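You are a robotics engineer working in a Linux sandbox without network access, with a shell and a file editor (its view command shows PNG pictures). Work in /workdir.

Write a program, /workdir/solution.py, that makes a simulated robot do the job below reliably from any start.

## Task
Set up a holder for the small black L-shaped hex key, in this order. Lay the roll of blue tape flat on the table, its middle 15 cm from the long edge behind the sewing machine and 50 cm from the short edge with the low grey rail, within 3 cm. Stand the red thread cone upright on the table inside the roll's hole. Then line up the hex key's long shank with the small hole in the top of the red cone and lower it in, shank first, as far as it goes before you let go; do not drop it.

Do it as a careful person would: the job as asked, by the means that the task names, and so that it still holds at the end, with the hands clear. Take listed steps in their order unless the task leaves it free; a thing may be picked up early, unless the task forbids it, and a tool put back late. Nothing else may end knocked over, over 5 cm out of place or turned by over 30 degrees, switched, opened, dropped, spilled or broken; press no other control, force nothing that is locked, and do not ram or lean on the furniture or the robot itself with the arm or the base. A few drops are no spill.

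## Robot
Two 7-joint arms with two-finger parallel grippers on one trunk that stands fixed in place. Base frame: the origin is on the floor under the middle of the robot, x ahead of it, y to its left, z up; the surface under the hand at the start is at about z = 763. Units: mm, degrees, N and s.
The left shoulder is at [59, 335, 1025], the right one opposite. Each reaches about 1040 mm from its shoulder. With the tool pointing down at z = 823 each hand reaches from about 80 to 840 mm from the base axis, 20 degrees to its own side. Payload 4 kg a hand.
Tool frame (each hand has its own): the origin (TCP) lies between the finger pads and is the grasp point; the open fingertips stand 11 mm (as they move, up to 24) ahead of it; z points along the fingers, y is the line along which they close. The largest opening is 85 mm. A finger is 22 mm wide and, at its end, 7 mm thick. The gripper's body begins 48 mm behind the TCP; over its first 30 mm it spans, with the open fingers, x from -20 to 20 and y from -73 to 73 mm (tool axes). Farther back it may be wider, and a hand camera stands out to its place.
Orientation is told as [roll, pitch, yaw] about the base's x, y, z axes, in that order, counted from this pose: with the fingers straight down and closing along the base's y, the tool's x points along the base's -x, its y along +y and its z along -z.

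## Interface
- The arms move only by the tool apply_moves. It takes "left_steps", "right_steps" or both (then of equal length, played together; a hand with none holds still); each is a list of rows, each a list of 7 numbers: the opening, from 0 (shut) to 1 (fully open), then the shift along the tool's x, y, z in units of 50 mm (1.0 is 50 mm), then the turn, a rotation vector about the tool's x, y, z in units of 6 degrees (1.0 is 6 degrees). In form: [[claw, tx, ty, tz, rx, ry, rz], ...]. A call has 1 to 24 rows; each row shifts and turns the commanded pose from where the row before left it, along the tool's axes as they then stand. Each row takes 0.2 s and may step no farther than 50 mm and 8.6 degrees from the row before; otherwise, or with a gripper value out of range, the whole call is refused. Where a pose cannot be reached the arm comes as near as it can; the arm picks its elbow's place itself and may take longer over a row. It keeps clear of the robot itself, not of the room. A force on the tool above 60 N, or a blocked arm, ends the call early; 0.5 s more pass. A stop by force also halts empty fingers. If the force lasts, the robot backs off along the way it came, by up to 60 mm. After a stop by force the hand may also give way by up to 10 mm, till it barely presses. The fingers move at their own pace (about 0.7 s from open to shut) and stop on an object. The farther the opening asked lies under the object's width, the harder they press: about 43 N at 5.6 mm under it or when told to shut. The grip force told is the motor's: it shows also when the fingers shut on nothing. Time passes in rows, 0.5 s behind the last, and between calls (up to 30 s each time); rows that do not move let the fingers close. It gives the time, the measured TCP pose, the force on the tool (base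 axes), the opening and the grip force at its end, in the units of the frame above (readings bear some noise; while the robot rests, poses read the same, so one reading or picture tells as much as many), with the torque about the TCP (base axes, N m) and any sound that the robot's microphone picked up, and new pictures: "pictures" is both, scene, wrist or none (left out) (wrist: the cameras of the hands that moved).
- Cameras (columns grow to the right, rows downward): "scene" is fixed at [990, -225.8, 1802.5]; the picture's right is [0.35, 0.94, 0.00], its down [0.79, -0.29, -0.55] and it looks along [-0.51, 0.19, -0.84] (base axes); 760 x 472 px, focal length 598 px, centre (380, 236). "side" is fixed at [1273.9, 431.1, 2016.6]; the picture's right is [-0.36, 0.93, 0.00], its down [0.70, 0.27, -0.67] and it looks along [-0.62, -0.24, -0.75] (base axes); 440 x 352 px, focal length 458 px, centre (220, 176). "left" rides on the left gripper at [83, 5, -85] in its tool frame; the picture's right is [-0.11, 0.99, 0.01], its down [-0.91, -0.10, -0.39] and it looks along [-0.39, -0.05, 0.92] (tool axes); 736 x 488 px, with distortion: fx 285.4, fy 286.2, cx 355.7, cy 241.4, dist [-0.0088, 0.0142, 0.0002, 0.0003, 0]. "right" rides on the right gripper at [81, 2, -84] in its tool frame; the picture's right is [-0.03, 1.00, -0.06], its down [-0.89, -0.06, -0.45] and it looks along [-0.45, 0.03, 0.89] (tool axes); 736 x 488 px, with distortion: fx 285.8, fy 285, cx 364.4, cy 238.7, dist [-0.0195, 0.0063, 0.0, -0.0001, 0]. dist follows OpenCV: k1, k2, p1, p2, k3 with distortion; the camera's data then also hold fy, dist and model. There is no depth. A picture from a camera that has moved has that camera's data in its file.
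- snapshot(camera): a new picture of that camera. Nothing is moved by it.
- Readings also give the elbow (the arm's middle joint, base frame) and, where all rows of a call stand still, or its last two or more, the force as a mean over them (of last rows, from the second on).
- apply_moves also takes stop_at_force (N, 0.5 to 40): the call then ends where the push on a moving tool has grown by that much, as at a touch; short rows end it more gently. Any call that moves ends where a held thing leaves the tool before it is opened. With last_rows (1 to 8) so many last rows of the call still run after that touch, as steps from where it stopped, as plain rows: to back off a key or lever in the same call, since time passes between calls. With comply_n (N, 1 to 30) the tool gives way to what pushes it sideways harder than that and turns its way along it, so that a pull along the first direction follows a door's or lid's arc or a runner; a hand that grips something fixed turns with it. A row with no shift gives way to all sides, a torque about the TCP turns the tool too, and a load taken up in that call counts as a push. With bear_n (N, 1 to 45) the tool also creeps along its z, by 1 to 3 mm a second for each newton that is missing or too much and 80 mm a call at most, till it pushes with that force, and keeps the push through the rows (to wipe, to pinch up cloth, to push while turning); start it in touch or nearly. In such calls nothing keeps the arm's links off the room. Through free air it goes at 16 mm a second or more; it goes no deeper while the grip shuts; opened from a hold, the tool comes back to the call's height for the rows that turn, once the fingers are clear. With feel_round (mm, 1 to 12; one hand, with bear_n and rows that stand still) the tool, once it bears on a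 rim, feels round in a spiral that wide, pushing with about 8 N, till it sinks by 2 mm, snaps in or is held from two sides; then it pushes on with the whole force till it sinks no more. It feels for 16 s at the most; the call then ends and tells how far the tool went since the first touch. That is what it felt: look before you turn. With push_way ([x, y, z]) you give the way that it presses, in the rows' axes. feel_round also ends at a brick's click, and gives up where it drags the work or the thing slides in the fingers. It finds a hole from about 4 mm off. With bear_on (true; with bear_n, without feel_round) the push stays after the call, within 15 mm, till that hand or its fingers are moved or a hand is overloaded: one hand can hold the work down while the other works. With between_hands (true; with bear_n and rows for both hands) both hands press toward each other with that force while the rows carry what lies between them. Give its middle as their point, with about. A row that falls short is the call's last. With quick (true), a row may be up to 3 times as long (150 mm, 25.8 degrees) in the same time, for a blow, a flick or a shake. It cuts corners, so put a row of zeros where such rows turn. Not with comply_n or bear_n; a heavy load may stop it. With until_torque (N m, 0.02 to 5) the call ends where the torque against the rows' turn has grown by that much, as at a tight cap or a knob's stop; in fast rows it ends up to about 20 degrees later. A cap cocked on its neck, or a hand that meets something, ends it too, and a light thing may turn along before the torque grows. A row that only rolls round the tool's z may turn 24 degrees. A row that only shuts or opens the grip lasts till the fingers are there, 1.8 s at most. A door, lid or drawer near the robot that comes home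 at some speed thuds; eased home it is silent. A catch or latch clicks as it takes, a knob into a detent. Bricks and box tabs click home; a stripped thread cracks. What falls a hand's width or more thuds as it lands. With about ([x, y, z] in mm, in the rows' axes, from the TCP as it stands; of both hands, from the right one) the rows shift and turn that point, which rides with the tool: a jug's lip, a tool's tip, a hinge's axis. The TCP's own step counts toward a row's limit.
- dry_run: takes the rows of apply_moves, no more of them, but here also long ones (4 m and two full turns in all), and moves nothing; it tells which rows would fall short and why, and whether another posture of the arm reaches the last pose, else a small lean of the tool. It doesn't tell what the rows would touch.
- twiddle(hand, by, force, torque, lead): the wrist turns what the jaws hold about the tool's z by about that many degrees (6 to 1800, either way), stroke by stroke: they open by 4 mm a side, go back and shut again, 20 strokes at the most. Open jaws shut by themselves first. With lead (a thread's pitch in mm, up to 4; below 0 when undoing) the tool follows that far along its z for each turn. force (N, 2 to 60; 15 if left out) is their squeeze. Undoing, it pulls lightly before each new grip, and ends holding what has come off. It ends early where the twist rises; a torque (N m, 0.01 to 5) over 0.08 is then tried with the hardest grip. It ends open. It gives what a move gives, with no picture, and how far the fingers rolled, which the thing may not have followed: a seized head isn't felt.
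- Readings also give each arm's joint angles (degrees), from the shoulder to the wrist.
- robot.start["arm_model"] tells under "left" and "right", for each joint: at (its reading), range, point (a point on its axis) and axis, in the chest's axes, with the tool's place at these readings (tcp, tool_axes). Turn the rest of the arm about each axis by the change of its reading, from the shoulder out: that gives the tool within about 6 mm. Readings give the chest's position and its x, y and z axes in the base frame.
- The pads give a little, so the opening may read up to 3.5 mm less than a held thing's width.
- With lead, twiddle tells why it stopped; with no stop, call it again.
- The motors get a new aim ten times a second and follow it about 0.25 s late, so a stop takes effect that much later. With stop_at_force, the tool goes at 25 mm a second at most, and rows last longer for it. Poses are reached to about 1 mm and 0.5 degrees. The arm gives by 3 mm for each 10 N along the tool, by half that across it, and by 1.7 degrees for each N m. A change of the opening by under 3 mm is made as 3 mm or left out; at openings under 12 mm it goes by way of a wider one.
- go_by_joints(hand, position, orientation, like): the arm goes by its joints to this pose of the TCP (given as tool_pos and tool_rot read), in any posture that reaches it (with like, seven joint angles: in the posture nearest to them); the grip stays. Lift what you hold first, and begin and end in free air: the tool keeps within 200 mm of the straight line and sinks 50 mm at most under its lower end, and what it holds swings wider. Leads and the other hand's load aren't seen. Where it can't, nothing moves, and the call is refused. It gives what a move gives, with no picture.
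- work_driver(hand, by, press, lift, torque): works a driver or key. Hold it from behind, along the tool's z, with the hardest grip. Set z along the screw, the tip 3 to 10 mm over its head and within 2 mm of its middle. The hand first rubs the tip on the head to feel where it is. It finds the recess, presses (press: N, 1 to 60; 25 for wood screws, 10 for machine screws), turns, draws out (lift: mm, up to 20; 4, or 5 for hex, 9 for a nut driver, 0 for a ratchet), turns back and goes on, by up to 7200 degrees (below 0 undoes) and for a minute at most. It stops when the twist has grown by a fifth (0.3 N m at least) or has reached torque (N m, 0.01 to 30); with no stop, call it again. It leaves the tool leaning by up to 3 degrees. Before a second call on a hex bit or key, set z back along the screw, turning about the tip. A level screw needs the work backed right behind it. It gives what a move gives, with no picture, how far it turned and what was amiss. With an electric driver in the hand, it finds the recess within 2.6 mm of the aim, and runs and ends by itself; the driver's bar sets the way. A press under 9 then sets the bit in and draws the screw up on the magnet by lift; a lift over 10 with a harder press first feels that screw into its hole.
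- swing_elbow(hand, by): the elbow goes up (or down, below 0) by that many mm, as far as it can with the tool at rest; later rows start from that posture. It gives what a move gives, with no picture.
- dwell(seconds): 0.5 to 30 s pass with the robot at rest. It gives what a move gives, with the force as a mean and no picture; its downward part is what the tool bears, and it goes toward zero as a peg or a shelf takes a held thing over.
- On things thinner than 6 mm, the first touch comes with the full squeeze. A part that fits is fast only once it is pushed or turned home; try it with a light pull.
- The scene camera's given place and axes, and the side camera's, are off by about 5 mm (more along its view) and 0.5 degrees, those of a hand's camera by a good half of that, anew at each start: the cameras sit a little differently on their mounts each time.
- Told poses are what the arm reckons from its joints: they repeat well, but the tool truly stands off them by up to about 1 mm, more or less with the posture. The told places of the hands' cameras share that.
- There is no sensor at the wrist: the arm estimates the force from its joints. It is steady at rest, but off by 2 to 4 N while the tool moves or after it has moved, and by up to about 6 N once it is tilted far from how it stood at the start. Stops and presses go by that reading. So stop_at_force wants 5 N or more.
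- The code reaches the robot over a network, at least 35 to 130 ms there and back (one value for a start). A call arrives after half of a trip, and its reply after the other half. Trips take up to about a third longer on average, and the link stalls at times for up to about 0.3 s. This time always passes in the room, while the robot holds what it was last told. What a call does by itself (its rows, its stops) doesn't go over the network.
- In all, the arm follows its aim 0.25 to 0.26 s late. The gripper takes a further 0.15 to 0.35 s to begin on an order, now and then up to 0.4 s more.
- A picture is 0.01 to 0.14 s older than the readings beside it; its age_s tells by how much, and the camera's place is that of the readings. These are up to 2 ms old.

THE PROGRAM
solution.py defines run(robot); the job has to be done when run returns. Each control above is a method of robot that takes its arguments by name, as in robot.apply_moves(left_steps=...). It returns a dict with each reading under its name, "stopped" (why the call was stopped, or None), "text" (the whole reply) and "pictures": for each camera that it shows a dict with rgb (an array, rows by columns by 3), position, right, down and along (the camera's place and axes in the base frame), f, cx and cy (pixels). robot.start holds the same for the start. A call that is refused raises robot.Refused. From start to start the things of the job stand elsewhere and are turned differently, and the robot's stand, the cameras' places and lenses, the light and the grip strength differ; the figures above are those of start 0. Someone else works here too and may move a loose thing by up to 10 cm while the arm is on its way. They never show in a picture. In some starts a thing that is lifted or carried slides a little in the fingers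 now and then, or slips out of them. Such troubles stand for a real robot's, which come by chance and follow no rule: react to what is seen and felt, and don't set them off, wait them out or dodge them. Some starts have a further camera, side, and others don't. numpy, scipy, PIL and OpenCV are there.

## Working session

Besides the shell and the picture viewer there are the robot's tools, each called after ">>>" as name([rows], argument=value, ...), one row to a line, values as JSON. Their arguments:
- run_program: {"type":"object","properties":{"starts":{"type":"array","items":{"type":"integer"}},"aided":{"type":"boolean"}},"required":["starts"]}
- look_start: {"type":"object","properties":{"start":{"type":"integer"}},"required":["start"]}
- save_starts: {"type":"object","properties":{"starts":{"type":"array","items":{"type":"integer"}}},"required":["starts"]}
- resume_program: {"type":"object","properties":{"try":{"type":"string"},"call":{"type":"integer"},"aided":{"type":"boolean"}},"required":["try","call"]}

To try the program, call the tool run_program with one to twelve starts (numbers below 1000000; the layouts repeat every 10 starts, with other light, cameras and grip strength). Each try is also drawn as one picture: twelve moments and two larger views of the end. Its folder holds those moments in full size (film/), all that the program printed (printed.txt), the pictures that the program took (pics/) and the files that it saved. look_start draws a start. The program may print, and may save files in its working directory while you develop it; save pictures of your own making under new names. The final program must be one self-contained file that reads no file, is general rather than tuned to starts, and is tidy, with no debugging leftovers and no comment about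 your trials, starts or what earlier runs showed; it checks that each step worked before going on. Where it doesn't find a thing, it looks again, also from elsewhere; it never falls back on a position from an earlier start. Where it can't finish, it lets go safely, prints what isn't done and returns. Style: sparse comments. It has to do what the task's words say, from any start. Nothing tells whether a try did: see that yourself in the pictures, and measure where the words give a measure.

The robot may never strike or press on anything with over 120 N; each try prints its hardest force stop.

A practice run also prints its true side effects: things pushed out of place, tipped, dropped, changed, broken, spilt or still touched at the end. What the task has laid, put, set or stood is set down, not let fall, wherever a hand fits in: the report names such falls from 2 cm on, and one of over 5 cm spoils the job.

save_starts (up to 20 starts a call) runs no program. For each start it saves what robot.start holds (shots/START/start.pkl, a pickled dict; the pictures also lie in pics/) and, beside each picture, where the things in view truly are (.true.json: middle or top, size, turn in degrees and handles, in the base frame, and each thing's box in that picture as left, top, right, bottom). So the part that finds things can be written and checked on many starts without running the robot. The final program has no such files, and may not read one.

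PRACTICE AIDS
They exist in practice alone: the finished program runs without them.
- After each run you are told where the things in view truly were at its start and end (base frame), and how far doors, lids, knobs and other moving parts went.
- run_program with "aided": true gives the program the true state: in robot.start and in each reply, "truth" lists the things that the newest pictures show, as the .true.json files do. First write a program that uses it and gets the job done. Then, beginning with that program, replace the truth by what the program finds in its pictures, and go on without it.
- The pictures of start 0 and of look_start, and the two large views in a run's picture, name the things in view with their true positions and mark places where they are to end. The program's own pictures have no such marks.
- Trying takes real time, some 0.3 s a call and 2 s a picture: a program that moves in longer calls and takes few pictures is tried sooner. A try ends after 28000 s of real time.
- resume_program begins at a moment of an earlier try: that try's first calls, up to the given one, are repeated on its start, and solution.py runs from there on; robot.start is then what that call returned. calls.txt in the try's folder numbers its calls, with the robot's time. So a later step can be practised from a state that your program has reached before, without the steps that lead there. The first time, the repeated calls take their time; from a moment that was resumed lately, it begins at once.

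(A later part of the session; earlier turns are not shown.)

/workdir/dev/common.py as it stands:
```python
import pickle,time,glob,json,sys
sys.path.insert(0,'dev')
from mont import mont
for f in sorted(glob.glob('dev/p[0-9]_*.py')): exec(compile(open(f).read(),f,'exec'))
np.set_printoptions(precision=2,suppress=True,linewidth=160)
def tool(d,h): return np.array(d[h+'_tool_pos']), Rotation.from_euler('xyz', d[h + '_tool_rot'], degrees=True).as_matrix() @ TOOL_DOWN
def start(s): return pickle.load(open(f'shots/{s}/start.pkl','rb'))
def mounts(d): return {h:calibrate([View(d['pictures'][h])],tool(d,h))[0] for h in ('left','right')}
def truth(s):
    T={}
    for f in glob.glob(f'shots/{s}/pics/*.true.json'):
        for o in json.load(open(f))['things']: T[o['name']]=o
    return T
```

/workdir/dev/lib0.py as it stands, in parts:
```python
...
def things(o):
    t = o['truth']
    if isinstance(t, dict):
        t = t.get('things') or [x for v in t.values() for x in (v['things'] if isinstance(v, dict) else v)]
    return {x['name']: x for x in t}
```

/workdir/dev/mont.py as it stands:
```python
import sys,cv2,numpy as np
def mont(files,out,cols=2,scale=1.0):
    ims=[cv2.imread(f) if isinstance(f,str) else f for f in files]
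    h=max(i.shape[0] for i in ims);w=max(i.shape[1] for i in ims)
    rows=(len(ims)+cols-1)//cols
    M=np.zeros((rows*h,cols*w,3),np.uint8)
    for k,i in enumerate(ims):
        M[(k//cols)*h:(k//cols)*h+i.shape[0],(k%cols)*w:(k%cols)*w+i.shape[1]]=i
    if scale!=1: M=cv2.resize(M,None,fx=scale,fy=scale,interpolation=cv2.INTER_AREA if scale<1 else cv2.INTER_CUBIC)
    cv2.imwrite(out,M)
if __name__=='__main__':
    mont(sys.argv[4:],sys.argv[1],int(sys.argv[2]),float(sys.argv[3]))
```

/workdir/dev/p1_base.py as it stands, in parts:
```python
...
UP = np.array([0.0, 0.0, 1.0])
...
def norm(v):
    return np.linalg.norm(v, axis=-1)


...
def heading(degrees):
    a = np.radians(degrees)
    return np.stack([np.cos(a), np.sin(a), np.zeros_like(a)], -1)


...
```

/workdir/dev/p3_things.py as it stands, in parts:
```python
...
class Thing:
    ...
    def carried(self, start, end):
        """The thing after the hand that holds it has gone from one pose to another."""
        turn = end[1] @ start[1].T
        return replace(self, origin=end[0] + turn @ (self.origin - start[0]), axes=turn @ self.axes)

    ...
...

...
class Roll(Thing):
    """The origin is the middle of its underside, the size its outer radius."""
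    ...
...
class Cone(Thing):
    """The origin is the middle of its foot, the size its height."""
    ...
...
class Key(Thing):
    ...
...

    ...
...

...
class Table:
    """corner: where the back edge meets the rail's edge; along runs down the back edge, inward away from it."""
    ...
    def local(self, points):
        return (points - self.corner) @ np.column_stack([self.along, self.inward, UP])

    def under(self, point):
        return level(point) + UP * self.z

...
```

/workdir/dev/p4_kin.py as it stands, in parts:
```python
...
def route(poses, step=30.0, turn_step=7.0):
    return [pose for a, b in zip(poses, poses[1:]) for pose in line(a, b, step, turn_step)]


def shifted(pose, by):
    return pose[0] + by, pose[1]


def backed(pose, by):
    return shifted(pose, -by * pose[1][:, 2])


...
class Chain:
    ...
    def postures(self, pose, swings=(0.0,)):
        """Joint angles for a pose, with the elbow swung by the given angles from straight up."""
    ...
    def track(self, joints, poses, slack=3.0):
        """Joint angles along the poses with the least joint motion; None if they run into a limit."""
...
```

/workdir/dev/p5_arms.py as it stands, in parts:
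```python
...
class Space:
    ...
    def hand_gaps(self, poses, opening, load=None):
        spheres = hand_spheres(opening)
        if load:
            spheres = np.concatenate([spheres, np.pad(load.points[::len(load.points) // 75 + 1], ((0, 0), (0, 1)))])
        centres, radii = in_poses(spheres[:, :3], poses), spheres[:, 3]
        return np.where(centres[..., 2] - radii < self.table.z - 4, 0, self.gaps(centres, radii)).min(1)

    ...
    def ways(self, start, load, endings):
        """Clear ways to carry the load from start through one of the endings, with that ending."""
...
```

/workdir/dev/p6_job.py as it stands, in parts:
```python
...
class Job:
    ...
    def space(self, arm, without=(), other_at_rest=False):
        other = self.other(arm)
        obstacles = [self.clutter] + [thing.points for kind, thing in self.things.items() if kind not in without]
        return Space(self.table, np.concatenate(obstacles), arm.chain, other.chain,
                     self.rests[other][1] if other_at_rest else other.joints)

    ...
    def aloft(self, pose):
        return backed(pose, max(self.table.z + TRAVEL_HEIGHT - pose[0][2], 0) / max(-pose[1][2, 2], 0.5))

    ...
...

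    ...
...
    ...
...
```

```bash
        return None

    def look_at(self, arm, target, places):
        viewpoint = self.viewpoint(arm, target, places)
        if not viewpoint:
            return []
        self.travel(arm, *viewpoint)
        return [arm.look()]

    def park(self, arm):
        if arm not in self.rests:
            along, aim = (200, 300) if arm.side == "right" else (820, 720)
            rest = self.viewpoint(arm, self.table.point(aim, 130), [self.table.point(along, 160, 450)])
            self.rests[arm] = rest or (arm.pose, arm.joints)
        self.travel(arm, *self.rests[arm])

    # ---- looking

    def find_table(self):
        fixed = [View(picture, weight=0.05) for name, picture in self.robot.start["pictures"].items()
                 if name in ("scene", "side")]
        views = [arm.first_view for arm in self.arms] + fixed
        for tilt in (25, 20, -60, 0):
            self.table = locate_table(views, locate_roll(views, ROUGH_TABLE_Z, 20))
            if self.table:
                break
            for arm in self.arms:
                arm.follow(line(arm.pose, (arm.pose[0] + 20 * UP, spin([0, tilt, 0]) @ arm.pose[1])))
                views.append(arm.look())
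        else:
            raise Setback("the table's edges or the roll are not in sight")
        for arm in self.arms:
            self.park(arm)
        views = [arm.look() for arm in self.arms]
        self.table = locate_table(views, locate_roll(views, self.table.z, 8, self.table)) or self.table
        return views

    def locate(self, kind, views, near=None):
        if kind is Roll:
            thing = locate_roll(views, self.table.z, 0.5, self.table)
        elif kind is Cone:
            thing = locate_cone(views, self.table)
        else:
            thing = locate_key(views, self.table, near)
        self.things.pop(kind, None)
        if thing:
            self.things[kind] = thing
        return thing

    def survey(self):
        if self.table:
            for arm in sorted(self.arms, key=lambda arm: -arm.pose[0][2]):
                self.park(arm)
            views = [arm.look() for arm in self.arms]
        else:
            views = self.find_table()
        for kind in (Roll, Cone, Key):
            self.locate(kind, views)
        self.clutter = locate_clutter(views, self.table, self.things.values())

    def find(self, kind):
        """The thing as last seen, or as found by a closer look at each part of the table."""
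        for along, inward in product((400, 620, 180, 840), (130, 330)):
            if kind in self.things:
                break
            arm, target = self.arms[along > 500], self.table.point(along, inward)
            self.park(self.other(arm))
            views = self.look_at(arm, target, [self.table.point(along, min(inward + 60, 300), 360)])
            if views:
                self.locate(kind, views)
        if kind not in self.things:
            raise Setback(f"the {kind.NAME} is nowhere to be seen")
        return self.things[kind]

    # ---- taking and putting

    def plan(self, thing, grasps, endings):
        """An arm, a grasp and the posture over it from which the thing can be carried through one of the endings."""
        options = []
        for arm in self.arms:
            space = self.space(arm, [type(thing)], other_at_rest=True)
            for cost, grasp in grasps:
                if arm.chain.postures(grasp, SWINGS[:5]) and self.table.on_strip(grasp[0], thing.EDGE_MARGIN):
                    gap = space.hand_gaps([backed(grasp, back) for back in (0, 30, 60, 100)], thing.OPENING).min()
                    outward = level(grasp[0] - arm.chain.shoulder)
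                    cost += 0.1 * angle(level(grasp[1][:, 0]), outward) + 0.05 * norm(outward) + 2 * crowding(gap)
                    if gap > LEAST_GAP:
                        options.append((cost, arm, space, grasp))
        for _, arm, space, grasp in sorted(options, key=lambda option: option[0])[:150]:
            entry, lifted, load = self.aloft(grasp), shifted(grasp, UP * thing.LIFT), thing.carried(grasp, NOWHERE)
            postures = [(joints, space.track(joints, route([entry, grasp, lifted])))
                        for joints in arm.chain.postures(entry, SWINGS)]
            postures = [pair for pair in postures if pair[1] is not None]
            for way, ending in islice(space.ways(lifted, load, endings(thing, grasp)), 8 if postures else 0):
                for joints, at_lift in postures:
                    if space.track(at_lift, way + route(ending)) is not None:
                        return arm, grasp, joints
        return None

    def close_in(self, arm, kind, grasp):
        """Brings the open fingers round the thing; False if it turns out to lie elsewhere."""
        arm.opening = kind.OPENING
        for back, leeway in ((120, 15), (50, 5)):
            arm.move(backed(grasp, back))
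            before = self.things[kind]
            seen = self.locate(kind, [arm.look()], before.origin)
            if not seen:
                raise Setback(f"the {kind.NAME} is no longer where it was")
            if seen.distance(before) > leeway:
                return False
            grasp = seen.grasp_like(before, grasp)
        arm.move(backed(grasp, 48))
        if kind is Key:
            arm.move(backed(grasp, 15))
            short = arm.feel(backed(grasp, -8), 1.5, 13) - 8
        else:
            short = arm.feel(grasp, 5)
        if abs(short) > 6:
            raise Setback(f"the fingers did not get round the {kind.NAME}")
        if kind is Key:
            seen = replace(seen, origin=seen.origin + UP * short)
        thing, shares = seen.refined([arm.look()], (3, 3, 0.01), (0.01, 0.01, 2), 1.0, reaches=(6, 4, 2))
        self.things[kind] = thing
        return shares[0] > 0.35 and thing.distance(seen) < 5

    def fetch(self, kind, *errands):
        """Grips and lifts a thing for the first errand (grasps, endings) that is feasible."""
        for _ in range(5):
            thing = self.things[kind]
            for grasps, endings in errands:
                plan = self.plan(thing, grasps(thing), endings)
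                if plan:
                    break
            else:
                raise Setback(f"there is no way to take the {kind.NAME} where it is")
            arm, grasp, joints = plan
            self.park(self.other(arm))
            self.travel(arm, self.aloft(grasp), joints)
            if self.close_in(arm, kind, grasp):
                arm.grip(0.0)
                arm.hold(self.things.pop(kind))
                arm.move(shifted(arm.pose, UP * kind.LIFT), step=8)
                self.check_hold(arm, [arm.look()])
                return arm, endings
        raise Setback(f"the {kind.NAME} does not stay in place")

    def check_hold(self, arm, views):
        """Measures how the thing sits in the fingers now."""
        name = arm.load.NAME
        if arm.reading("grip_width") < 0.35 * arm.load.WIDTH:
            raise Setback(f"the {name} is not in the fingers")
        held, shares = arm.held.in_hand(views, arm.pose)
        if shares[0] < 0.35:
            raise Setback(f"the {name} does not sit in the fingers as it should")
        arm.hold(held)

    def carry(self, arm, endings):
        """Carries what is held to the beginning of an ending, and returns that ending."""
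        space = self.space(arm)
        for slack in (8.0, 2.0):
            for way, ending in islice(space.ways(arm.pose, arm.load, endings(arm.held, arm.pose)), 30):
                if space.track(arm.joints, way + route(ending), slack) is not None:
                    arm.move(*way, step=20)
                    return ending
        raise Setback(f"there is no way to carry the {arm.load.NAME}")

    def set_down(self, arm, spot_in):
        """Lowers what is held onto the table, at the spot that spot_in finds in the hand's view."""
        lift = arm.load.LIFT
        for _ in range(6):
            view = arm.look()
            self.check_hold(arm, [view])
            above = arm.held.set_at(spot_in(view) + UP * lift).pose_like(arm.held, arm.pose)
            settled = apart(arm.pose, above) < 4
            arm.move(above, step=10)
            if settled:
                arm.move(above)
                if 0 < arm.feel(shifted(above, -UP * (lift + 10)), 2.5, 18) < 18:
                    return self.leave(arm)
                arm.move(above, step=10)
        raise Setback(f"the {arm.load.NAME} does not come down on the table")

    def leave(self, arm):
        arm.let_go(arm.load.OPENING)
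        arm.move(backed(arm.pose, 45), step=12)

    def onto(self, spots, thing, pose, turns=(0, 25, -25, 50, -50, 80, -80, 115, -115, 150, -150, 180)):
        for spot, turn in product(spots, turns):
            down = thing.set_at(spot, turn).pose_like(thing, pose)
            yield [shifted(down, UP * thing.LIFT), down]

    def aside(self, thing, pose):
        """Endings on free spots of the table, near the thing and the goal but out of the holder's way."""
        spots = self.table.point(*np.mgrid[110:900:20, 110:380:20]).reshape(-1, 3)
        others = [self.clutter, [self.goal + 60 * way for way in spokes(UP, 12)]]
        others += [other.points for kind, other in self.things.items() if kind is not type(thing)]
        room = cKDTree(np.concatenate(others)[:, :2]).query(spots[:, :2])[0]
        costs = norm(spots - self.table.under(pose[0])) + 0.7 * norm(spots - self.goal) + 10 * np.maximum(120 - room, 0)
        for _ in range(3):
            spot = spots[costs.argmin()]
            costs[norm(spots - spot) < 100] += 1000
            turns = sorted(range(-180, 180, 30), key=abs)
            if isinstance(thing, Key):
                turns.sort(key=lambda turn: angle(thing.set_at(spot, turn).shank, spot - self.goal) + 0.5 * abs(turn))
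            yield from self.onto([spot], thing, pose, turns)

    def put_aside(self, arm):
        ending = self.carry(arm, self.aside)
        spot = self.table.under(arm.load.carried(NOWHERE, ending[-1]).foot)
        self.set_down(arm, lambda view: spot)

    def move_aside(self, kind):
        self.put_aside(self.fetch(kind, (kind.grasps, self.aside))[0])

    def recover(self):
        """Puts down whatever is still held."""
        for arm in self.arms:
            if arm.load and arm.reading("grip_width") < 0.35 * arm.load.WIDTH:
                arm.load = None
            if arm.load:
                with suppress(Setback):
                    self.park(self.other(arm))
                    views = [arm.look() for arm in self.arms]
                    for kind, thing in list(self.things.items()):
                        self.things[kind] = self.locate(kind, views) or thing
                    self.carry(arm, self.aside)
                with suppress(Setback):
                    arm.feel(shifted(arm.pose, UP * (self.table.z - arm.pose[0][2])), 3)
                with suppress(Setback):
                    self.leave(arm)

    # ---- the three steps

    def lay_roll(self):
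        radius = self.things[Roll].radius
        spots = self.goal + np.concatenate([offset * spokes(UP, 16) for offset in (0, 5, 10, 15)])
        others = {kind: thing.points for kind, thing in self.things.items() if kind is not Roll}
        gaps = {kind: cKDTree(points[:, :2]).query(spots[:, :2])[0] - radius
                for kind, points in {**others, None: self.clutter}.items()}
        best = (norm(spots - self.goal) + 2 * np.maximum(16 - np.min(list(gaps.values()), 0), 0)).argmin()
        for kind in others:
            if gaps[kind][best] < LEAST_GAP + 3:
                return self.move_aside(kind)
        endings = partial(self.onto, [spots[best]])
        arm, _ = self.fetch(Roll, (Roll.grasps, endings))
        self.carry(arm, endings)
        self.set_down(arm, lambda view: spots[best])

    def roll_in(self, view):
        roll, shares = self.things[Roll].refined([view], (5, 5, 0.01), size=0.5, reaches=(8, 5, 3, 2))
        if shares[0] < 0.35:
            raise Setback("the roll is no longer where it was")
        self.things[Roll] = roll
        return roll.origin

    def stand_cone(self):
        if not self.things[Cone].upright:
            return self.move_aside(Cone)
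        into_roll = partial(self.onto, [self.things[Roll].origin])
        arm, endings = self.fetch(Cone, (Cone.grasps, into_roll), (Cone.grasps, self.aside))
        if endings is not into_roll:
            return self.put_aside(arm)
        self.carry(arm, endings)
        self.set_down(arm, self.roll_in)

    def key_pose(self, key, pose, way, depth):
        """The hand's pose with the key's tip that deep in the cone and its short arm pointing that way."""
        frame = np.column_stack([-UP, way, np.cross(way, UP)])
        corner = self.things[Cone].top + UP * (key.size[0] - depth) + way * np.clip(depth / 20, 0, 3.5)
        return replace(key, origin=corner, axes=frame).pose_like(key, pose)

    def into_cone(self, key, pose):
        """Endings that turn the key shank down beside the cone, bring it over the hole and lower it."""
        cone, flat = self.things[Cone], key.set_at(key.foot)
        beside = self.table.along * np.sign((key.origin - cone.origin) @ self.table.along)
        for turn in sorted(range(-180, 180, 12), key=lambda t: angle(spin(UP * t) @ flat.shank, beside) + 0.1 * abs(t)):
            place = self.table.local(cone.origin + 200 * spin(UP * turn) @ flat.shank)
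            low = key.set_at(self.table.point(*np.maximum(place[:2], 100), key.LIFT), turn)
            over, inside = (self.key_pose(key, pose, low.arm, depth) for depth in (-25, key.size[0]))
            start = low.pose_like(key, pose)
            yield [start, (level(start[0]) + UP * over[0][2], over[1]), over, inside]

    def cone_in(self, views):
        cone, shares = self.things[Cone].refined(views, (5, 5, 0.01), 0.5, 1.0, reaches=(8, 5, 3, 2))
        if max(shares) < 0.4:
            raise Setback("the cone is no longer where it was")
        self.things[Cone] = cone

    def lower_key(self, arm, watch):
        """Lines the shank up with the hole and lowers it; True once the short arm rests on the rim."""
        length = arm.load.size[0]
        for depth in (-12, 25, length - 15):
            for _ in range(4):
                views = [arm.look(), *watch()]
                self.check_hold(arm, views)
                key = arm.held
                if depth < 0:
                    self.cone_in(views)
                way, now = unit(level(key.arm)), (self.things[Cone].top - key.tip)[2]
                lined_up = self.key_pose(key, arm.pose, way, now)
                if apart(arm.pose, lined_up) < 3:
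                    break
                if arm.feel(lined_up, 4):
                    return False
            if arm.feel(self.key_pose(key, arm.pose, way, depth), 5 if now > 0 else 3):
                return False
        return 0 < arm.feel(self.key_pose(arm.held, arm.pose, way, length + 5), 1.2, 10) < 13

    def insert_key(self):
        arm, endings = self.fetch(Key, (Key.arm_grasps, self.into_cone), (Key.grasps, self.aside))
        if endings != self.into_cone:
            return self.put_aside(arm)
        arm.move(self.carry(arm, endings)[1], step=15)
        view = arm.look()
        self.check_hold(arm, [view])
        self.cone_in([view])
        over = self.key_pose(arm.held, arm.pose, unit(level(arm.held.arm)), -25)
        arm.move(over, step=15)
        helper, top, ahead = self.other(arm), self.things[Cone].top, unit(level(over[1][:, 2]))
        places = [top + 200 * spin(UP * turn) @ ahead + 240 * UP for turn in (0, 30, -30, 60, -60)]
        viewpoint = self.viewpoint(helper, top + 20 * UP, places)
        if viewpoint:
            self.travel(helper, *viewpoint)
        try:
            for _ in range(3):
                if self.lower_key(arm, lambda: [helper.look()] if viewpoint else []):
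                    return self.release_key(arm)
                arm.move((level(arm.pose[0]) + UP * over[0][2], arm.pose[1]), step=8)
            raise Setback("the key does not go all the way into the cone")
        except Setback:
            arm.follow(line(arm.pose, (level(arm.pose[0]) + UP * over[0][2], arm.pose[1]), 8))
            raise

    def release_key(self, arm):
        way = arm.held.arm
        arm.let_go(14.0)
        self.key_let_go = True
        free = shifted(arm.pose, 2.5 * UP)
        arm.move(free, shifted(backed(free, 12), 6 * way), shifted(backed(free, 50), 15 * way), step=5)

    def key_is_seated(self):
        cone, views = self.things[Cone], []
        for arm, side in zip(self.arms, (-1, 1)):
            views += self.look_at(arm, cone.top, [cone.top + side * 90 * self.table.along + 240 * UP])
            self.park(arm)
        return bool(views) and key_on_rim(views, cone)

    def next_step(self):
        """Looks at the table and does the first step that is not done."""
        self.survey()
        self.undone = list(STEPS)
        roll = self.find(Roll)
        if norm(level(roll.origin - self.goal)) > 23:
            cone = self.things.get(Cone)
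            return self.move_aside(Cone) if cone and roll.surrounds(cone) else self.lay_roll()
        self.undone.pop(0)
        cone = self.find(Cone)
        if not (cone.upright and roll.surrounds(cone)):
            return self.stand_cone()
        self.undone.pop(0)
        if not (self.key_let_go and self.key_is_seated()):
            self.find(Key)
            return self.insert_key()
        self.undone.pop(0)


def run(robot):
    job = Job(robot)
    for _ in range(MOST_ROUNDS):
        try:
            job.next_step()
        except Setback as setback:
            print(f"Setback: {setback}")
            job.recover()
        if not job.undone:
            print("The holder is set up, with the key in it.")
            return
    for arm in job.arms if job.table else []:
        with suppress(Setback):
            job.park(arm)
    print("Not done: " + "; ".join(job.undone))
E
python - <<'E'
s=open('/workdir/dev/p1_base.py').read()
s=s.replace('''from dataclasses import dataclass, replace
from functools import cached_property
from itertools import product
''','''from contextlib import suppress
from dataclasses import dataclass, replace
from functools import cached_property, partial
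from itertools import islice, product
''').replace("from scipy.ndimage import gaussian_filter1d, map_coordinates","from scipy.ndimage import binary_dilation, gaussian_filter1d, map_coordinates")
i=s.index("UP = np"); j=s.index("class Setback")
s=s[:i]+'''STEPS = ("laying the roll in its place", "standing the cone in the roll", "lowering the key into the cone")
GOAL_FROM_RAIL_EDGE = 500.0
GOAL_FROM_BACK_EDGE = 150.0
MOST_ROUNDS = 16

ROUGH_TABLE_Z = 760.0
STRIP = (1220.0, 480.0)  # the part of the table behind the sewing machine
THREAD_STAND = (1000.0, 250.0)  # where the tall thread stand begins on that part
MACHINE_HEIGHT = 350.0
TRAVEL_HEIGHT = 230.0
LEAST_GAP, AMPLE_GAP = 6.0, 30.0

FULL_OPENING = 85.0
TOUCH_FORCE = 6.0
UP = np.array([0.0, 0.0, 1.0])
TOOL_DOWN = np.diag([-1.0, 1.0, -1.0])
NOWHERE = (np.zeros(3), np.eye(3))


'''+s[j:]
s=s.replace('''def spokes(''','''def downward(way, lean):
    """Tool axes with the camera on that side, and the fingers leaning that way from straight down."""
    return axes(np.tan(np.radians(lean)) * way - UP, way)


def spokes(''')
open('/workdir/dev/p1_base.py','w').write(s)

s=open('/workdir/dev/p2_view.py').read()
s=s.replace('''def calibrate(views, tool):
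    """The correction to a hand camera's told place, from where its pictures show the open pads.

    tool is the hand's pose at the first view.
    """
''','''def calibrate(view, tool):
    """The correction to a hand camera's told place, from where its picture shows the open pads."""
''').replace('''    view = views[0]
    view.rgb = np.mean([v.rgb for v in views], 0)
    dark = -np.log(view.rgb.max(2) + 0.1)
''','''    dark = -np.log(view.bright + 0.1)
''')
open('/workdir/dev/p2_view.py','w').write(s)

s=open('/workdir/dev/p4_kin.py').read()
s=s.replace('''def zyz_angles''','''def apart(a, b):
    """The distance between two poses, a degree counting as a millimetre."""
    return max(norm(a[0] - b[0]), np.degrees(Rotation.from_matrix(a[1].T @ b[1]).magnitude()))


def zyz_angles''')
s=s.replace('''        self.limits = np.array(model["range"], float).T
''','''        self.limits = np.array(model["range"], float).T
        self.limits[0, 3] = 12.0  # the elbow stays bent
''')
open('/workdir/dev/p4_kin.py','w').write(s)

s=open('/workdir/dev/p3_things.py').read()
s=s.replace('''    size: np.ndarray

    @cached_property''','''    size: np.ndarray

    EDGE_MARGIN = -60.0
    PLAY = (2.0, 8.0, 2.0)  # how far it may turn in the fingers, about the tool's axes

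    @cached_property''')
s=s.replace('''    def refined(self''','''    def pose_like(self, other, pose):
        """The pose that is to this thing what the given pose is to the other."""
        turn = self.axes @ other.axes.T
        return self.origin + turn @ (pose[0] - other.origin), turn @ pose[1]

    def grasp_like(self, other, grasp):
        return replace(self, axes=swing_onto(other.axis, self.axis) @ other.axes).pose_like(other, grasp)

    def distance(self, other):
        return max(norm(self.origin - other.origin), norm(self.top - other.top))

    @property
    def foot(self):
        return self.origin

    def set_at(self, spot, turn=0.0):
        """The thing righted, turned about the vertical and with its foot at the spot."""
        return replace(self, origin=spot, axes=spin(UP * turn) @ swing_onto(self.axis, UP) @ self.axes)

    def in_hand(self, views, pose):
        """Fitted to the views from several turns in the fingers of the hand that holds it."""
        best = None
        for share in (0.0, 1.5, -1.5, 3.0, -3.0):
            turn = spin(share * max(self.PLAY) * pose[1][:, np.argmax(self.PLAY)])
            found = self.carried(pose, (pose[0], turn @ pose[1])).refined(
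                views, (5, 1.5, 5), self.PLAY, reaches=(12, 8, 5, 3, 2), about=backed(pose, -15))
            if best is None or sum(found[1]) > sum(best[1]) + 0.03:
                best = found
            if min(best[1]) > 0.6:
                break
        return best

    def refined(self''')
s=s.replace('''    CORE, HOLE, HEIGHT = 0.728, 0.675, 0.445  # as shares of the radius
''','''    NAME, WIDTH, OPENING, LIFT = "roll", 18.0, 45.0, 18.0
    CORE, HOLE, HEIGHT = 0.728, 0.675, 0.445  # as shares of the radius
''')
s=s.replace('''                self.inner_edge(view, view.blueness, 0.1, 60)]
''','''                self.inner_edge(view, view.blueness, 0.1, 60)]

    def surrounds(self, thing):
        return norm(level(thing.origin - self.origin)) < 0.3 * self.radius

    def grasps(self):
        """Costs and poses for taking it by its wall."""
        found = []
        for way, side, lean in product(spokes(UP, 18), (1, -1), (0, 15, 25)):
            frame = downward(way, lean)
            tips = self.origin + side * (1 + self.HOLE) / 2 * self.radius * frame[:, 1] + UP * (9 + 0.18 * lean)
            found.append((lean, backed((tips, frame), tip_reach(self.OPENING))))
        return found
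''')
s=s.replace('''    HEIGHT, FOOT_RADIUS = 118.0, 34.0
''','''    NAME, WIDTH, OPENING, LIFT = "red cone", 46.0, 72.0, 38.0
    HEIGHT = 118.0
''')
s=s.replace('''0.15, 24))
        return found
''','''0.15, 24))
        return found

    def grasps(self):
        if angle(self.axis, UP) < 45:
            tilt = swing_onto(UP, self.axis)
            return [(lean, (self.top - 13 * self.axis, tilt @ downward(way, lean)))
                    for way, lean in product(spokes(UP, 18), (0, 15, 30, 45))]
        footward, place = unit(level(-self.axis)), self.origin + 80 * self.axis + 7 * UP
        return [(45 - lean, (place, downward(side * footward, side * lean)))
                for side, lean in product((1, -1), (45, 30, 15, 0))]
''')
s=s.replace('''    LENGTHS, THICKNESS = (93.5, 34.5), 3.0
''','''    NAME, WIDTH, OPENING, LIFT = "hex key", 3.0, 20.0, 18.0
    LENGTHS = (93.5, 34.5)
    EDGE_MARGIN = 20.0
    PLAY = (10.0, 6.0, 1.0)
''').replace("Key.THICKNESS","Key.WIDTH").replace("self.THICKNESS","self.WIDTH")
s=s.replace('''    def shape(self):
        shank, arm''','''    @property
    def foot(self):
        return self.origin + self.shank * 35 - UP * self.WIDTH / 2

    def set_at(self, spot, turn=0.0):
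        flat = replace(self, axes=spin(UP * turn) @ swing_onto(self.axis, UP * np.sign(self.axis[2])) @ self.axes)
        return replace(flat, origin=flat.origin + spot - flat.foot)

    def grasp_like(self, other, grasp):
        return self.pose_like(other, grasp)

    def distance(self, other):
        return norm(self.points - other.points).max()

    def grasp_at(self, point, way, lean=0):
        return backed((point + UP * (0.19 * lean - self.WIDTH / 2), downward(way, lean)), tip_reach(self.OPENING))

    def grasps(self):
        return [(0.3 * along + 2 * lean, self.grasp_at(self.origin + along * self.shank, side * self.shank, lean))
                for along, side, lean in product((35, 50, 70), (1, -1), (0, 15))] + self.arm_grasps()

    def arm_grasps(self):
        """By the end of the short arm, so that the fingers stay clear of the cone."""
        point = self.origin + (self.size[1] - 4) * self.arm
        return [(0, self.grasp_at(point, -self.arm)), (40, self.grasp_at(point, self.arm))]

    def shape(self):
        shank, arm''')
s=s.replace('''def locate_table(views, z, inside):
    """Finds the back edge, which the things lie along, and the short edge at its rail end."""
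    step = 3.0
    grid = floor_plan(z, step)
''','''def locate_table(views, roll):
    """Finds the back edge, which the roll lies near, and the short edge at its rail end."""
    if not roll:
        return None
    step, inside = 3.0, roll.origin
    grid = floor_plan(inside[2], step)
''')
s=s.replace("def locate_cone(views, table, height=Cone.HEIGHT):","def locate_cone(views, table):").replace("""np.array([height])) for middle, axis in guesses]""","""np.array([Cone.HEIGHT]))
             for middle, axis in guesses]""")
i=s.index("    found = [(*key_in_view")
s=s[:i]+'''    found = [(*key_in_view(view, table, area), view) for view in views]
    found = sorted((f for f in found if f[1] > 0.1), key=lambda f: -f[1])
    for key, _, view in found:
        if sum(contrast for other, contrast, _ in found if norm(other.foot - key.foot) < 35) > 0.3:
            key, shares = key.refined([view], (5, 5, 0.01), (0.01, 0.01, 4), 2, reaches=(8, 6, 4))
            if shares[0] > 0.55:
                return key
    return None


def key_on_rim(views, cone):
    """Whether all views show the key's short arm standing out over the top of the cone."""
    ways = spokes(UP, 72)[:, None, None]
    points = (cone.top + UP * Key.WIDTH / 2 + ways * np.linspace(8, 28, 9)[:, None]
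              + np.cross(UP, ways) * np.arange(-6, 7, 2.0)[:, None, None])
    contrasts = []
    for view in views:
        lines = cv2.dilate(view.dark_lines(Key.WIDTH * view.pixels_per_mm(cone.top)), np.ones((3, 3), np.uint8))
        contrasts.append(np.percentile(view.seen_at(lines, points), 25, axis=-1))
    return np.min(contrasts, 0).max() > 0.2


def locate_clutter(views, table, things):
    """Points that fill whatever else stands on the table, as far as no view sees past them."""
    grid = table.point(*np.mgrid[20:STRIP[0]:10, 20:STRIP[1]:10, 2:Cone.HEIGHT:10])
    shown, free = np.zeros((2, *grid.shape[:3]), bool)
    for view in views:
        bare = closed(view.bare, 3)
        strange = np.uint8(bare < 0.5)
        fingers = slice(int(view.centre[1]), None)
        strange[fingers] &= view.bright[fingers] > 0.4
        for thing in things:
            outline = cv2.convexHull(np.int32(view.project(thing.points)))
            cv2.polylines(cv2.fillConvexPoly(strange, outline, 0), [outline], True, 0, 13)
        shown |= view.seen_at(np.float32(strange), grid) > 0.5
        free |= view.seen_at(bare, grid) > 0.5
    ground = cv2.morphologyEx(np.uint8(shown & ~free)[..., 0].copy(), cv2.MORPH_OPEN, np.ones((3, 3), np.uint8))
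    filled = binary_dilation(ground > 0)[..., None] & binary_dilation(np.logical_and.accumulate(~free, 2))
    return grid[filled]


'''
open('/workdir/dev/p3_things.py','w').write(s)
E
python - <<'E'
exec(open('dev/common.py').read())
d=start(0)
print(d['arm_model']['left']['range'], d.keys())
E
```

```text
[[-175.0, 175.0], [-126.0, 126.0], [-175.0, 175.0], [2.0, 145.0], [-175.0, 175.0], [-117.0, 117.0], [-175.0, 175.0]] dict_keys(['stopped', 'text', 'time', 'left_tool_pos', 'left_tool_rot', 'left_ft_force', 'left_torque', 'left_grip_width', 'left_grasp_force', 'left_joint angles', 'left_elbow', 'right_tool_pos', 'right_tool_rot', 'right_ft_force', 'right_torque', 'right_grip_width', 'right_grasp_force', 'right_joint angles', 'right_elbow', 'chest position', 'chest axes', 'pictures', 'arm_model'])
```

```bash
cd /workdir && sed -i 's/^LEAST_GAP, AMPLE_GAP = 6.0, 30.0/LEAST_GAP, AMPLE_GAP = 6.0, 30.0\nSWINGS = (0, 20, -20, 40, -40, 60, -60)  # of the elbow, from straight up/' dev/p1_base.py && sed -i 's/calibrate(\[View(d\[.pictures.\]\[h\])\],/calibrate(View(d["pictures"][h]),/' dev/common.py && cat >> dev/common.py <<'E'
def true_things(T):
    leaf=T["table's back leaf"]; U=heading(leaf['yaw']);V=np.cross(U,UP); goal=leaf['top']-110*U+11*V
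    tb=Table(goal-500*U-150*V,V)
    k=T['hex key'];kx=heading(k['yaw']);ky=np.cross(UP,kx);kc=k['centre']+kx*46-ky*16.5
    return tb,{Roll:Roll(tb.under(T['masking tape']['centre']),np.eye(3),np.array([T['masking tape']['size'][0]/2])),
      Cone:Cone(tb.under(T['red thread cone']['centre']),np.eye(3),np.array([118.])),
      Key:Key(tb.under(kc)+1.5*UP,np.column_stack([-kx,ky,-UP]),np.array(Key.LENGTHS))}
E
cat > dev/t_plan.py <<'E'
exec(open('dev/common.py').read())
class R: pass
def mkjob(s):
    r=R(); r.start=start(s); job=Job(r)
    job.table,job.things=true_things(truth(s))
    def travel(arm,pose,joints): arm.readings[arm.side+'_joint angles']=joints
    job.travel=travel
    for a in job.arms: job.park(a)
    job.clutter=locate_clutter([a.first_view for a in job.arms],job.table,job.things.values())
    return job
def show(job,name,thing,grasps,endings):
    t=time.time(); p=job.plan(thing,grasps,endings); t=time.time()-t
    if not p: print('   ',name,'NONE %.1fs'%t); return None
    arm,g,q=p; sp=job.space(arm,[type(thing)],True); lifted=shifted(g,UP*thing.LIFT); q1=sp.track(q,route([job.aloft(g),g,lifted])); load=thing.carried(g,NOWHERE)
    for way,end in sp.ways(lifted,load,endings(thing,g)):
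        q2=sp.track(q1,way+route(end))
        if q2 is not None: break
    B=np.column_stack([job.table.along,job.table.inward,UP]); P=np.array([w[0] for w in way])
    print('   ',name,arm.side,'%.1fs'%t,'x',(g[1][:,0]@B).round(1),'-> x',(end[-1][1][:,0]@B).round(1),'z',(end[-1][1][:,2]@B).round(1),'len %.0f/%.0f maxh %.0f gap %.0f'%(norm(np.diff(P,axis=0)).sum(),norm(P[0]-P[-1]),P[:,2].max()-g[0][2],sp.hand_gaps(way,load.WIDTH,load).min()),q1.round(),q2.round(),flush=True)
    return p
if __name__=='__main__':
  for s in (map(int,sys.argv[1:]) if sys.argv[1:] else range(10)):
    job=mkjob(s); th=job.things
    print(s,'rests',[(job.table.local(p[0]).round(),q.round()) for p,q in job.rests.values()],len(job.clutter))
    show(job,'roll',th[Roll],th[Roll].grasps(),partial(job.onto,[job.goal]))
    th[Roll]=th[Roll].set_at(job.goal)
    show(job,'cone',th[Cone],th[Cone].grasps(),partial(job.onto,[job.goal]))
    th[Cone]=th[Cone].set_at(job.goal)
    show(job,'key ',th[Key],th[Key].arm_grasps(),job.into_cone) or show(job,'keyaside',th[Key],th[Key].grasps(),job.aside)
E
export OMP_NUM_THREADS=1 OPENBLAS_NUM_THREADS=1; python dev/t_plan.py
```

```text
0 rests [(array([222., 118., 348.]), array([-20.,  -8.,  -0., 109., -29.,  68.,  42.])), (array([816., 117., 339.]), array([-22., -13.,   0., 115., -31.,  72.,  52.]))] 4598
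    roll left 0.3s x [-0.4  0.9  0. ] -> x [-0.4  0.9  0. ] z [ 0.  0. -1.] len 233/233 maxh 18 gap 28 [ 24.  36.   0. 104.  -0.  40.  -4.] [ 51.  45.   2.  89.  -2.  46. -29.]
    cone left 0.2s x [-0.7  0.7  0. ] -> x [-0.7  0.7  0. ] z [ 0.  0. -1.] len 141/141 maxh 38 gap 21 [ 42.  18.   0. 114.  -0.  48.  -2.] [46. 36.  0. 90. -0. 54. -5.]
    key  NONE 0.4s
    keyaside right 0.1s x [0.9 0.5 0. ] -> x [0. 1. 0.] z [ 0.  0. -1.] len 68/68 maxh 18 gap 27 [29. 45. -0. 85.  0. 49. 38.] [ 36.  55.  16.  69. -15.  58. -11.]
1 rests [(array([205., 132., 344.]), array([ -5., -10.,  -0., 120., -34.,  43.,  41.])), (array([737.,  70., 340.]), array([  7.,  46.,   0.,  35., -14.,  76.,   8.]))] 2235
    roll right 0.2s x [ 0.8 -0.6  0. ] -> x [ 0.8 -0.6  0. ] z [ 0.  0. -1.] len 40/40 maxh 18 gap 257 [27. 63. -0. 47.  0. 70. 53.] [27. 58. -1. 61.  1. 60. 53.]
    cone left 0.1s x [0.7 0.7 0.3] -> x [0.7 0.7 0.3] z [ 0.2  0.2 -1. ] len 297/297 maxh 38 gap 20 [ 10.  59.   0.  39.   3.  67. -10.] [ 37.  57.   4.  52.   6.  59. -38.]
    key  NONE 0.0s
    keyaside right 0.1s x [-0.2  1.   0. ] -> x [-1.  -0.2  0. ] z [ 0.  0. -1.] len 113/90 maxh 18 gap 297 [ 29.  35.   0. 112.  -0.  33. -85.] [  37.   44.   24.  100.  -26.   41. -145.]
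2 rests [(array([212., 126., 348.]), array([-27., -15.,   0., 118., -36.,  73.,  60.])), (array([810., 129., 345.]), array([-25., -18.,  -0., 118., -28.,  65.,  48.]))] 3366
    roll left 0.3s x [-0.3  0.9  0. ] -> x [-0.3  0.9  0. ] z [ 0.  0. -1.] len 222/222 maxh 18 gap 34 [ 22.  36.   0. 108.  -0.  37.  -2.] [ 52.  40.   2. 102.  -2.  38. -29.]
    cone left 0.2s x [0. 1. 0.] -> x [0. 1. 0.] z [ 0.  0. -1.] len 263/263 maxh 38 gap 22 [ 12.   9.   0. 129.  -0.  43. -12.] [ 42.  31.  -6. 102.   4.  47. -49.]
    key  NONE 0.2s
    keyaside right 0.1s x [ 0.2 -1.   0. ] -> x [-0.2  1.   0. ] z [ 0.  0. -1.] len 96/53 maxh 18 gap 42 [ 31.  28.   0. 129.  -0.  24. 135.] [ 75.  38.  48. 130. -54.  35.   1.]
3 rests [(array([220., 112., 342.]), array([ -1.,  20.,   0.,  77., -19.,  66.,  20.])), (array([807., 105., 345.]), array([-10.,  16.,   0.,  80., -16.,  68.,  19.]))] 2558
    roll left 0.1s x [-0.7  0.7  0. ] -> x [-0.7  0.7  0. ] z [ 0.  0. -1.] len 187/187 maxh 18 gap 65 [14. 62. -0. 49.  0. 70. 25.] [31. 59.  0. 59. -0. 62.  9.]
    cone left 0.2s x [-0.4  0.9  0. ] -> x [-0.4  0.9  0. ] z [ 0.  0. -1.] len 158/158 maxh 38 gap 22 [20. 34. -0. 88.  0. 59. -0.] [27. 55.  1. 52. -1. 73. -7.]
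    key  NONE 0.2s
    keyaside right 0.1s x [-0.5  0.9  0. ] -> x [0.9 0.5 0. ] z [ 0.  0. -1.] len 33/33 maxh 18 gap 260 [ 14.  46.  -0.  85.   0.  49. -43.] [  4.  53. -23.  79.  23.  53.  29.]
4 rests [(array([218., 123., 351.]), array([-39., -19.,   0., 117., -28.,  74.,  51.])), (array([817., 115., 351.]), array([ -4., -15.,  -0., 113., -23.,  69.,  40.]))] 4786
    roll right 0.3s x [0.7 0.7 0. ] -> x [0.7 0.7 0. ] z [ 0.  0. -1.] len 75/75 maxh 18 gap 201 [ 43.  29.   0. 122.  -0.  29.  -3.] [ 32.  35.  -1. 116.   1.  30.   7.]
    cone left 0.3s x [-0.3  1.   0. ] -> x [-0.9  0.4  0. ] z [ 0.  0. -1.] len 372/372 maxh 38 gap 23 [-108.  -13. -104.  133.  -18.   45.   36.] [-104.  -44. -137.   87.  -32.   61.   44.]
    key  NONE 0.2s
    keyaside right 0.1s x [0.6 0.8 0. ] -> x [0.6 0.8 0. ] z [ 0.  0. -1.] len 61/61 maxh 18 gap 20 [ 12.  32.   0. 118.  -0.  30.  25.] [ 15.  30.   0. 130.  -0.  20.  22.]
5 rests [(array([213., 115., 345.]), array([-13.,  -6.,   0., 107., -27.,  69.,  40.])), (array([809., 117., 344.]), array([-19.,  -7.,   0., 109., -26.,  64.,  39.]))] 3188
    roll left 0.3s x [-0.6  0.8  0. ] -> x [-0.6  0.8  0. ] z [ 0.  0. -1.] len 40/40 maxh 18 gap 256 [ 44.  37.   0. 102.  -0.  40.  -4.] [45. 43.  0. 94. -0. 43. -5.]
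    cone left 0.2s x [0. 1. 0.] -> x [0. 1. 0.] z [ 0.  0. -1.] len 290/290 maxh 38 gap 22 [ 6. 34. -0. 86.  0. 60. -6.] [ 38.  36.  -2.  91.   1.  53. -40.]
    key  NONE 0.0s
    keyaside right 0.1s x [-0.1  1.   0. ] -> x [-1.  -0.1  0. ] z [ 0.  0. -1.] len 87/87 maxh 18 gap 296 [  6.  24.   0. 136.  -0.  20. -11.] [ 33.  34.  25. 125. -30.  28. -80.]
6 rests [(array([204., 125., 348.]), array([-34., -16.,   0., 116., -29.,  74.,  54.])), (array([809., 113., 339.]), array([-17., -13.,   0., 116., -29.,  71.,  51.]))] 4306
    roll left 0.3s x [-0.6  0.8  0. ] -> x [-0.6  0.8  0. ] z [ 0.  0. -1.] len 72/72 maxh 18 gap 37 [ 42.  34.   0. 112.  -0.  34.  -2.] [46. 42.  0. 99. -1. 39. -5.]
    cone left 0.2s x [-0.3  1.   0. ] -> x [-0.3  1.   0. ] z [ 0.  0. -1.] len 218/218 maxh 38 gap 23 [ 24.  26.   0. 103.  -0.  51.  -4.] [ 50.  35.  -2.  94.   1.  51. -32.]
    key  NONE 0.2s
    keyaside right 0.1s x [ 0.5 -0.8  0. ] -> x [0.5 0.9 0. ] z [ 0.  0. -1.] len 57/57 maxh 18 gap 174 [ 12.  33.   0. 116.  -0.  31. 134.] [ 40.  36.  31. 124. -38.  29.  44.]
7 rests [(array([201., 115., 345.]), array([-11.,  -9.,  -0., 110., -26.,  68.,  41.])), (array([809., 114., 349.]), array([-21., -11.,  -0., 109., -20.,  70.,  35.]))] 3595
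    roll left 0.3s x [-0.7  0.8  0. ] -> x [-0.7  0.8  0. ] z [ 0.  0. -1.] len 49/49 maxh 18 gap 226 [ 40.  38.   0. 101.  -0.  41.   0.] [ 46.  40.   0. 102.  -0.  38.  -6.]
    cone left 0.3s x [-0.4  0.9  0. ] -> x [-0.4  0.9  0. ] z [ 0.  0. -1.] len 196/196 maxh 38 gap 19 [ 29.   9.   0. 128.  -0.  43.  -9.] [ 39.  32.  -1.  99.   1.  49. -21.]
    key  NONE 0.2s
    keyaside right 0.1s x [ 0.9 -0.4  0. ] -> x [-0.1  1.   0. ] z [ 0.  0. -1.] len 54/54 maxh 18 gap 271 [ 21.  28.   0. 127.  -0.  25.  92.] [ 53.  34.  32. 127. -38.  28.   1.]
8 rests [(array([208., 111., 349.]), array([-25., -11.,   0., 113., -29.,  76.,  50.])), (array([808., 121., 352.]), array([-19., -10.,   0., 111., -29.,  71.,  46.]))] 3981
    roll left 0.4s x [-1.  -0.1  0. ] -> x [-1.  -0.1  0. ] z [ 0.  0. -1.] len 545/231 maxh 18 gap 16 [ 22.  25.   0. 135.  -0.  20.  78.] [ 50.  39.   2. 106.  -2.  35.  52.]
    cone left 0.3s x [-0.6  0.8  0. ] -> x [-0.6  0.8  0. ] z [ 0.  0. -1.] len 105/105 maxh 38 gap 21 [ 36.  24.   0. 107.  -0.  49.   4.] [46. 35. -0. 95.  0. 50. -6.]
    key  NONE 0.2s
    keyaside right 0.1s x [-0.5 -0.9  0. ] -> x [0. 1. 0.] z [ 0.  0. -1.] len 56/56 maxh 18 gap 237 [ -11.   38.  -41.  124. -135.  -34.  -35.] [ -16.   58.  -70.  125. -108.  -57.   81.]
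9 rests [(array([205., 109., 350.]), array([-17.,  -8.,  -0., 107., -21.,  69.,  36.])), (array([816., 125., 349.]), array([-15., -13.,   0., 114., -27.,  65.,  44.]))] 3036
    roll right 0.3s x [0.6 0.8 0. ] -> x [0.6 0.8 0. ] z [ 0.  0. -1.] len 87/87 maxh 18 gap 169 [42. 47. -0. 83.  0. 50. -2.] [ 46.  41.  -0. 101.   0.  38.  -6.]
    cone left 0.2s x [-0.4  0.9  0. ] -> x [-0.4  0.9  0. ] z [ 0.  0. -1.] len 251/251 maxh 38 gap 21 [ 17.  18.   0. 116.  -0.  46.   3.] [ 44.  38.  -2.  90.   2.  53. -26.]
    key  NONE 0.0s
    keyaside right 0.1s x [-0.5  0.9  0. ] -> x [-1.   0.1  0. ] z [ 0.  0. -1.] len 49/49 maxh 18 gap 287 [ -2.  27.   0. 132.  -0.  21. -22.] [ 16.  32.  15. 128. -22.  22. -67.]
```

```bash
cd /workdir && cat > dev/t_dbg.py <<'E'
__name__='x'
exec(open('dev/t_plan.py').read())
job=mkjob(int(sys.argv[1])); th=job.things
th[Roll]=th[Roll].set_at(job.goal);th[Cone]=th[Cone].set_at(job.goal)
arm=job.arms[0]; sp=job.space(arm,[Key],True); key=th[Key]
B=np.column_stack([job.table.along,job.table.inward,UP])
for c,g in key.arm_grasps()[:1]:
    print(sp.hand_gaps([backed(g, back) for back in (0, 30, 60, 100)],20), arm.chain.postures(g,SWINGS))
    load=key.carried(g,NOWHERE)
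    for e in job.into_cone(key,g):
        print((e[-1][1][:,2]@B).round(1),[len(arm.chain.postures(p,SWINGS[:5])) for p in e],sp.hand_gaps(route(e),20).round(), sp.hand_gaps(route(e[:-1]),3,load).min())
E
python dev/t_dbg.py 6 | head -20; python dev/t_dbg.py 9 | head -3
```

```text
[193.66 193.66 193.66 193.66] [array([ 11.74,  35.85,   0.  , 116.11,   0.  ,  28.03, 133.27]), array([-10.46,  39.79, -31.85, 116.11,  36.84,  34.28,  98.19]), array([ -10.46,   39.79,  -31.85,  116.11, -143.16,  -34.28,  -81.81]), array([ 33.94,  39.79,  31.85, 116.11, -36.84,  34.28, 168.34]), array([ 33.94,  39.79,  31.85, 116.11, 143.16, -34.28, -11.66]), array([-24.86,  49.67, -56.35, 116.11,  58.08,  48.39,  78.82]), array([ -24.86,   49.67,  -56.35,  116.11, -121.92,  -48.39, -101.18]), array([ 48.33,  49.67,  56.35, 116.11, 121.92, -48.38,   7.71]), array([-31.91,  62.51, -74.53, 116.11,  70.06,  65.44,  68.99]), array([ -31.91,   62.51,  -74.53,  116.11, -109.94,  -65.44, -111.01]), array([  55.38,   62.51,   74.53,  116.11,  -70.06,   65.44, -162.45]), array([ 55.38,  62.51,  74.53, 116.11, 109.94, -65.44,  17.55])]
[ 1.  -0.1  0. ] [9, 8, 8, 8] [228. 228. 227. 227. 226. 226. 225. 225. 224. 224. 224. 224. 224. 225. 227. 228. 230. 231. 232.  41.  18.   1.] 26.570660511172843
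[1.  0.2 0. ] [9, 0, 0, 0] [266. 268. 269. 271. 273. 274. 275. 277. 278. 278. 279. 279. 279. 275. 270. 266. 261. 257. 258.  41.  18.   1.] 26.570660511172843
[ 1.  -0.3  0. ] [9, 6, 8, 8] [194. 191. 188. 185. 182. 180. 178. 176. 174. 173. 172. 172. 171. 179. 186. 194. 201. 208. 209.  41.  18.   1.] 26.57066051117284
[0.9 0.4 0. ] [8, 0, 0, 0] [283. 287. 291. 295. 299. 302. 305. 308. 310. 312. 313. 314. 314. 308. 302. 296. 290. 284. 285.  41.  18.   1.] 26.570660511172846
[ 0.9 -0.5  0. ] [9, 6, 6, 8] [163. 158. 153. 148. 144. 139. 133. 127. 122. 118. 116. 114. 113. 126. 139. 152. 165. 178. 179.  41.  18.   1.] 26.570660511172846
[ 0.8 -0.6  0. ] [9, 4, 6, 6] [139. 132. 125. 115. 103.  92.  78.  65.  54.  46.  40.  36.  35.  53.  71.  89. 107. 125. 125.  41.  18.   1.] 26.570660511172846
[0.8 0.5 0. ] [8, 0, 0, 0] [ 50.  65. 297. 303. 308. 313. 318. 322.  23.  16.  13.  14.  13.   7.   6.  12.  22. 312. 313.  41.  18.   1.] 6.259284079762352
[ 0.6 -0.8  0. ] [8, 0, 4, 6] [121. 112.  96.  78.  57.  37.  19.   3. -10. -20. -28. -32. -34. -12.  11.  33.  55.  77.  78.  41.  11.  -0.] -33.86422130676232
[0.7 0.7 0. ] [9, 0, 0, 0] [ 26.  42.  53.  54.  56.  59.  67.  17.  -2. -18. -29. -32. -35. -24.  -7.  13. 339. 340.  41.  18.   1.] -34.72106555100211
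[ 0.5 -0.9  0. ] [8, 0, 2, 4] [ 42.  37.  34.  32.  15.  -8. -28. -46. -61. -73. -82. -87. -89. -63. -38. -12.  13.  38.  39.  21.  -7. -30.] -88.74112777988398
[0.5 0.8 0. ] [9, 0, 0, 0] [  4.  15.  22.  23.  25.  32.  43.  50.  26.  11.   2.  -2.  -5.  20. 342. 342. 342.  41.  18.   1.] -4.605275230094065
[ 0.3 -1.   0. ] [8, 0, 0, 0] [  31.   25.   22.   12.  -15.  -39.  -62.  -80.  -93. -108. -120. -125. -127. -100.  -72.  -45.  -17.   11.   11.   11.   -9.  -38.] -127.2837535601177
[0.4 0.9 0. ] [9, 0, 0, 0] [-17. -12.  -4.  -4.  -4.   9.  17.  27.  37.  51.  66. 332. 334. 336. 337. 338.  41.  18.   1.] -17.07556014777251
[ 0.1 -1.   0. ] [9, 0, 0, 0] [  46.   42.   26.   -3.  -31.  -57.  -69.  -80.  -93. -108. -124. -141. -148. -119.  -91.  -62.  -34.   -5.   -5.   -5.   -5.  -17.] -147.80760095282983
[0.2 1.  0. ] [8, 0, 8, 8] [-13. -15. -16.  -4.  -4.  -6.   3.  15.  31.  27.  18.  15.  14.  -4.  -5.  -7.  -5.  -8.] -16.47763647403086
[-0.2 -1.   0. ] [9, 0, 0, 0] [  82.   53.   23.   -7.  -34.  -60.  -69.  -80.  -93. -108. -124. -141. -149. -121.  -93.  -65.  -37.   -8.   -9.   -9.   -9.   -9.] -149.41567934261207
[-0.1  1.   0. ] [7, 8, 8, 8] [ -4.  -2.   2.   4.   7.   9.  16.  27.  23.  12.   1.  -4.  -6. -14. -14. -15. -13. -14.] -13.909942669591388
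[-0.4 -0.9  0. ] [9, 0, 0, 0] [  88.   60.   31.    3.  -23.  -47.  -69.  -80.  -93. -108. -124. -130. -132. -105.  -79.  -52.  -25.    1.    1.    1.    0.   -0.] -132.03770798741436
[-0.3  1.   0. ] [8, 6, 6, 8] [ 15.  28.  31.  33.  35.  40.  42.  49.  59. 310. 311. 312. 314. 316.  25.  25.  25.  18.   1.] 9.619347260759552
[370.37 370.37 370.37 370.37] []
[ 1.  -0.1  0. ] [9, 6, 8, 8] [228. 228. 227. 227. 226. 226. 225. 225. 224. 224. 224. 224. 224. 225. 227. 228. 230. 231. 232.  41.  18.   1.] 26.570660511172843
[1.  0.2 0. ] [8, 8, 8, 8] [266. 268. 269. 271. 273. 274. 275. 277. 278. 278. 279. 279. 279. 275. 270. 266. 261. 257. 258.  41.  18.   1.] 26.570660511172843
```

```bash
cd /workdir && python - <<'E'
exec(open('dev/common.py').read())
seen={}
for s in range(40):
    T=truth(s); tb,_=true_things(T)
    for n,o in T.items():
        seen.setdefault(n,[]).append((tb.local(np.array(o.get('centre') or o['top'])).round(),o['size'],o.get('tilt')))
for n,v in seen.items():
    print(n,len(v),np.min([a[0] for a in v],0),np.max([a[0] for a in v],0),np.min([a[1] for a in v],0),np.max([a[1] for a in v],0),set(a[2] for a in v))
E
```

```text
Traceback (most recent call last):
  File "<stdin>", line 6, in <module>
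KeyError: 'size'
```

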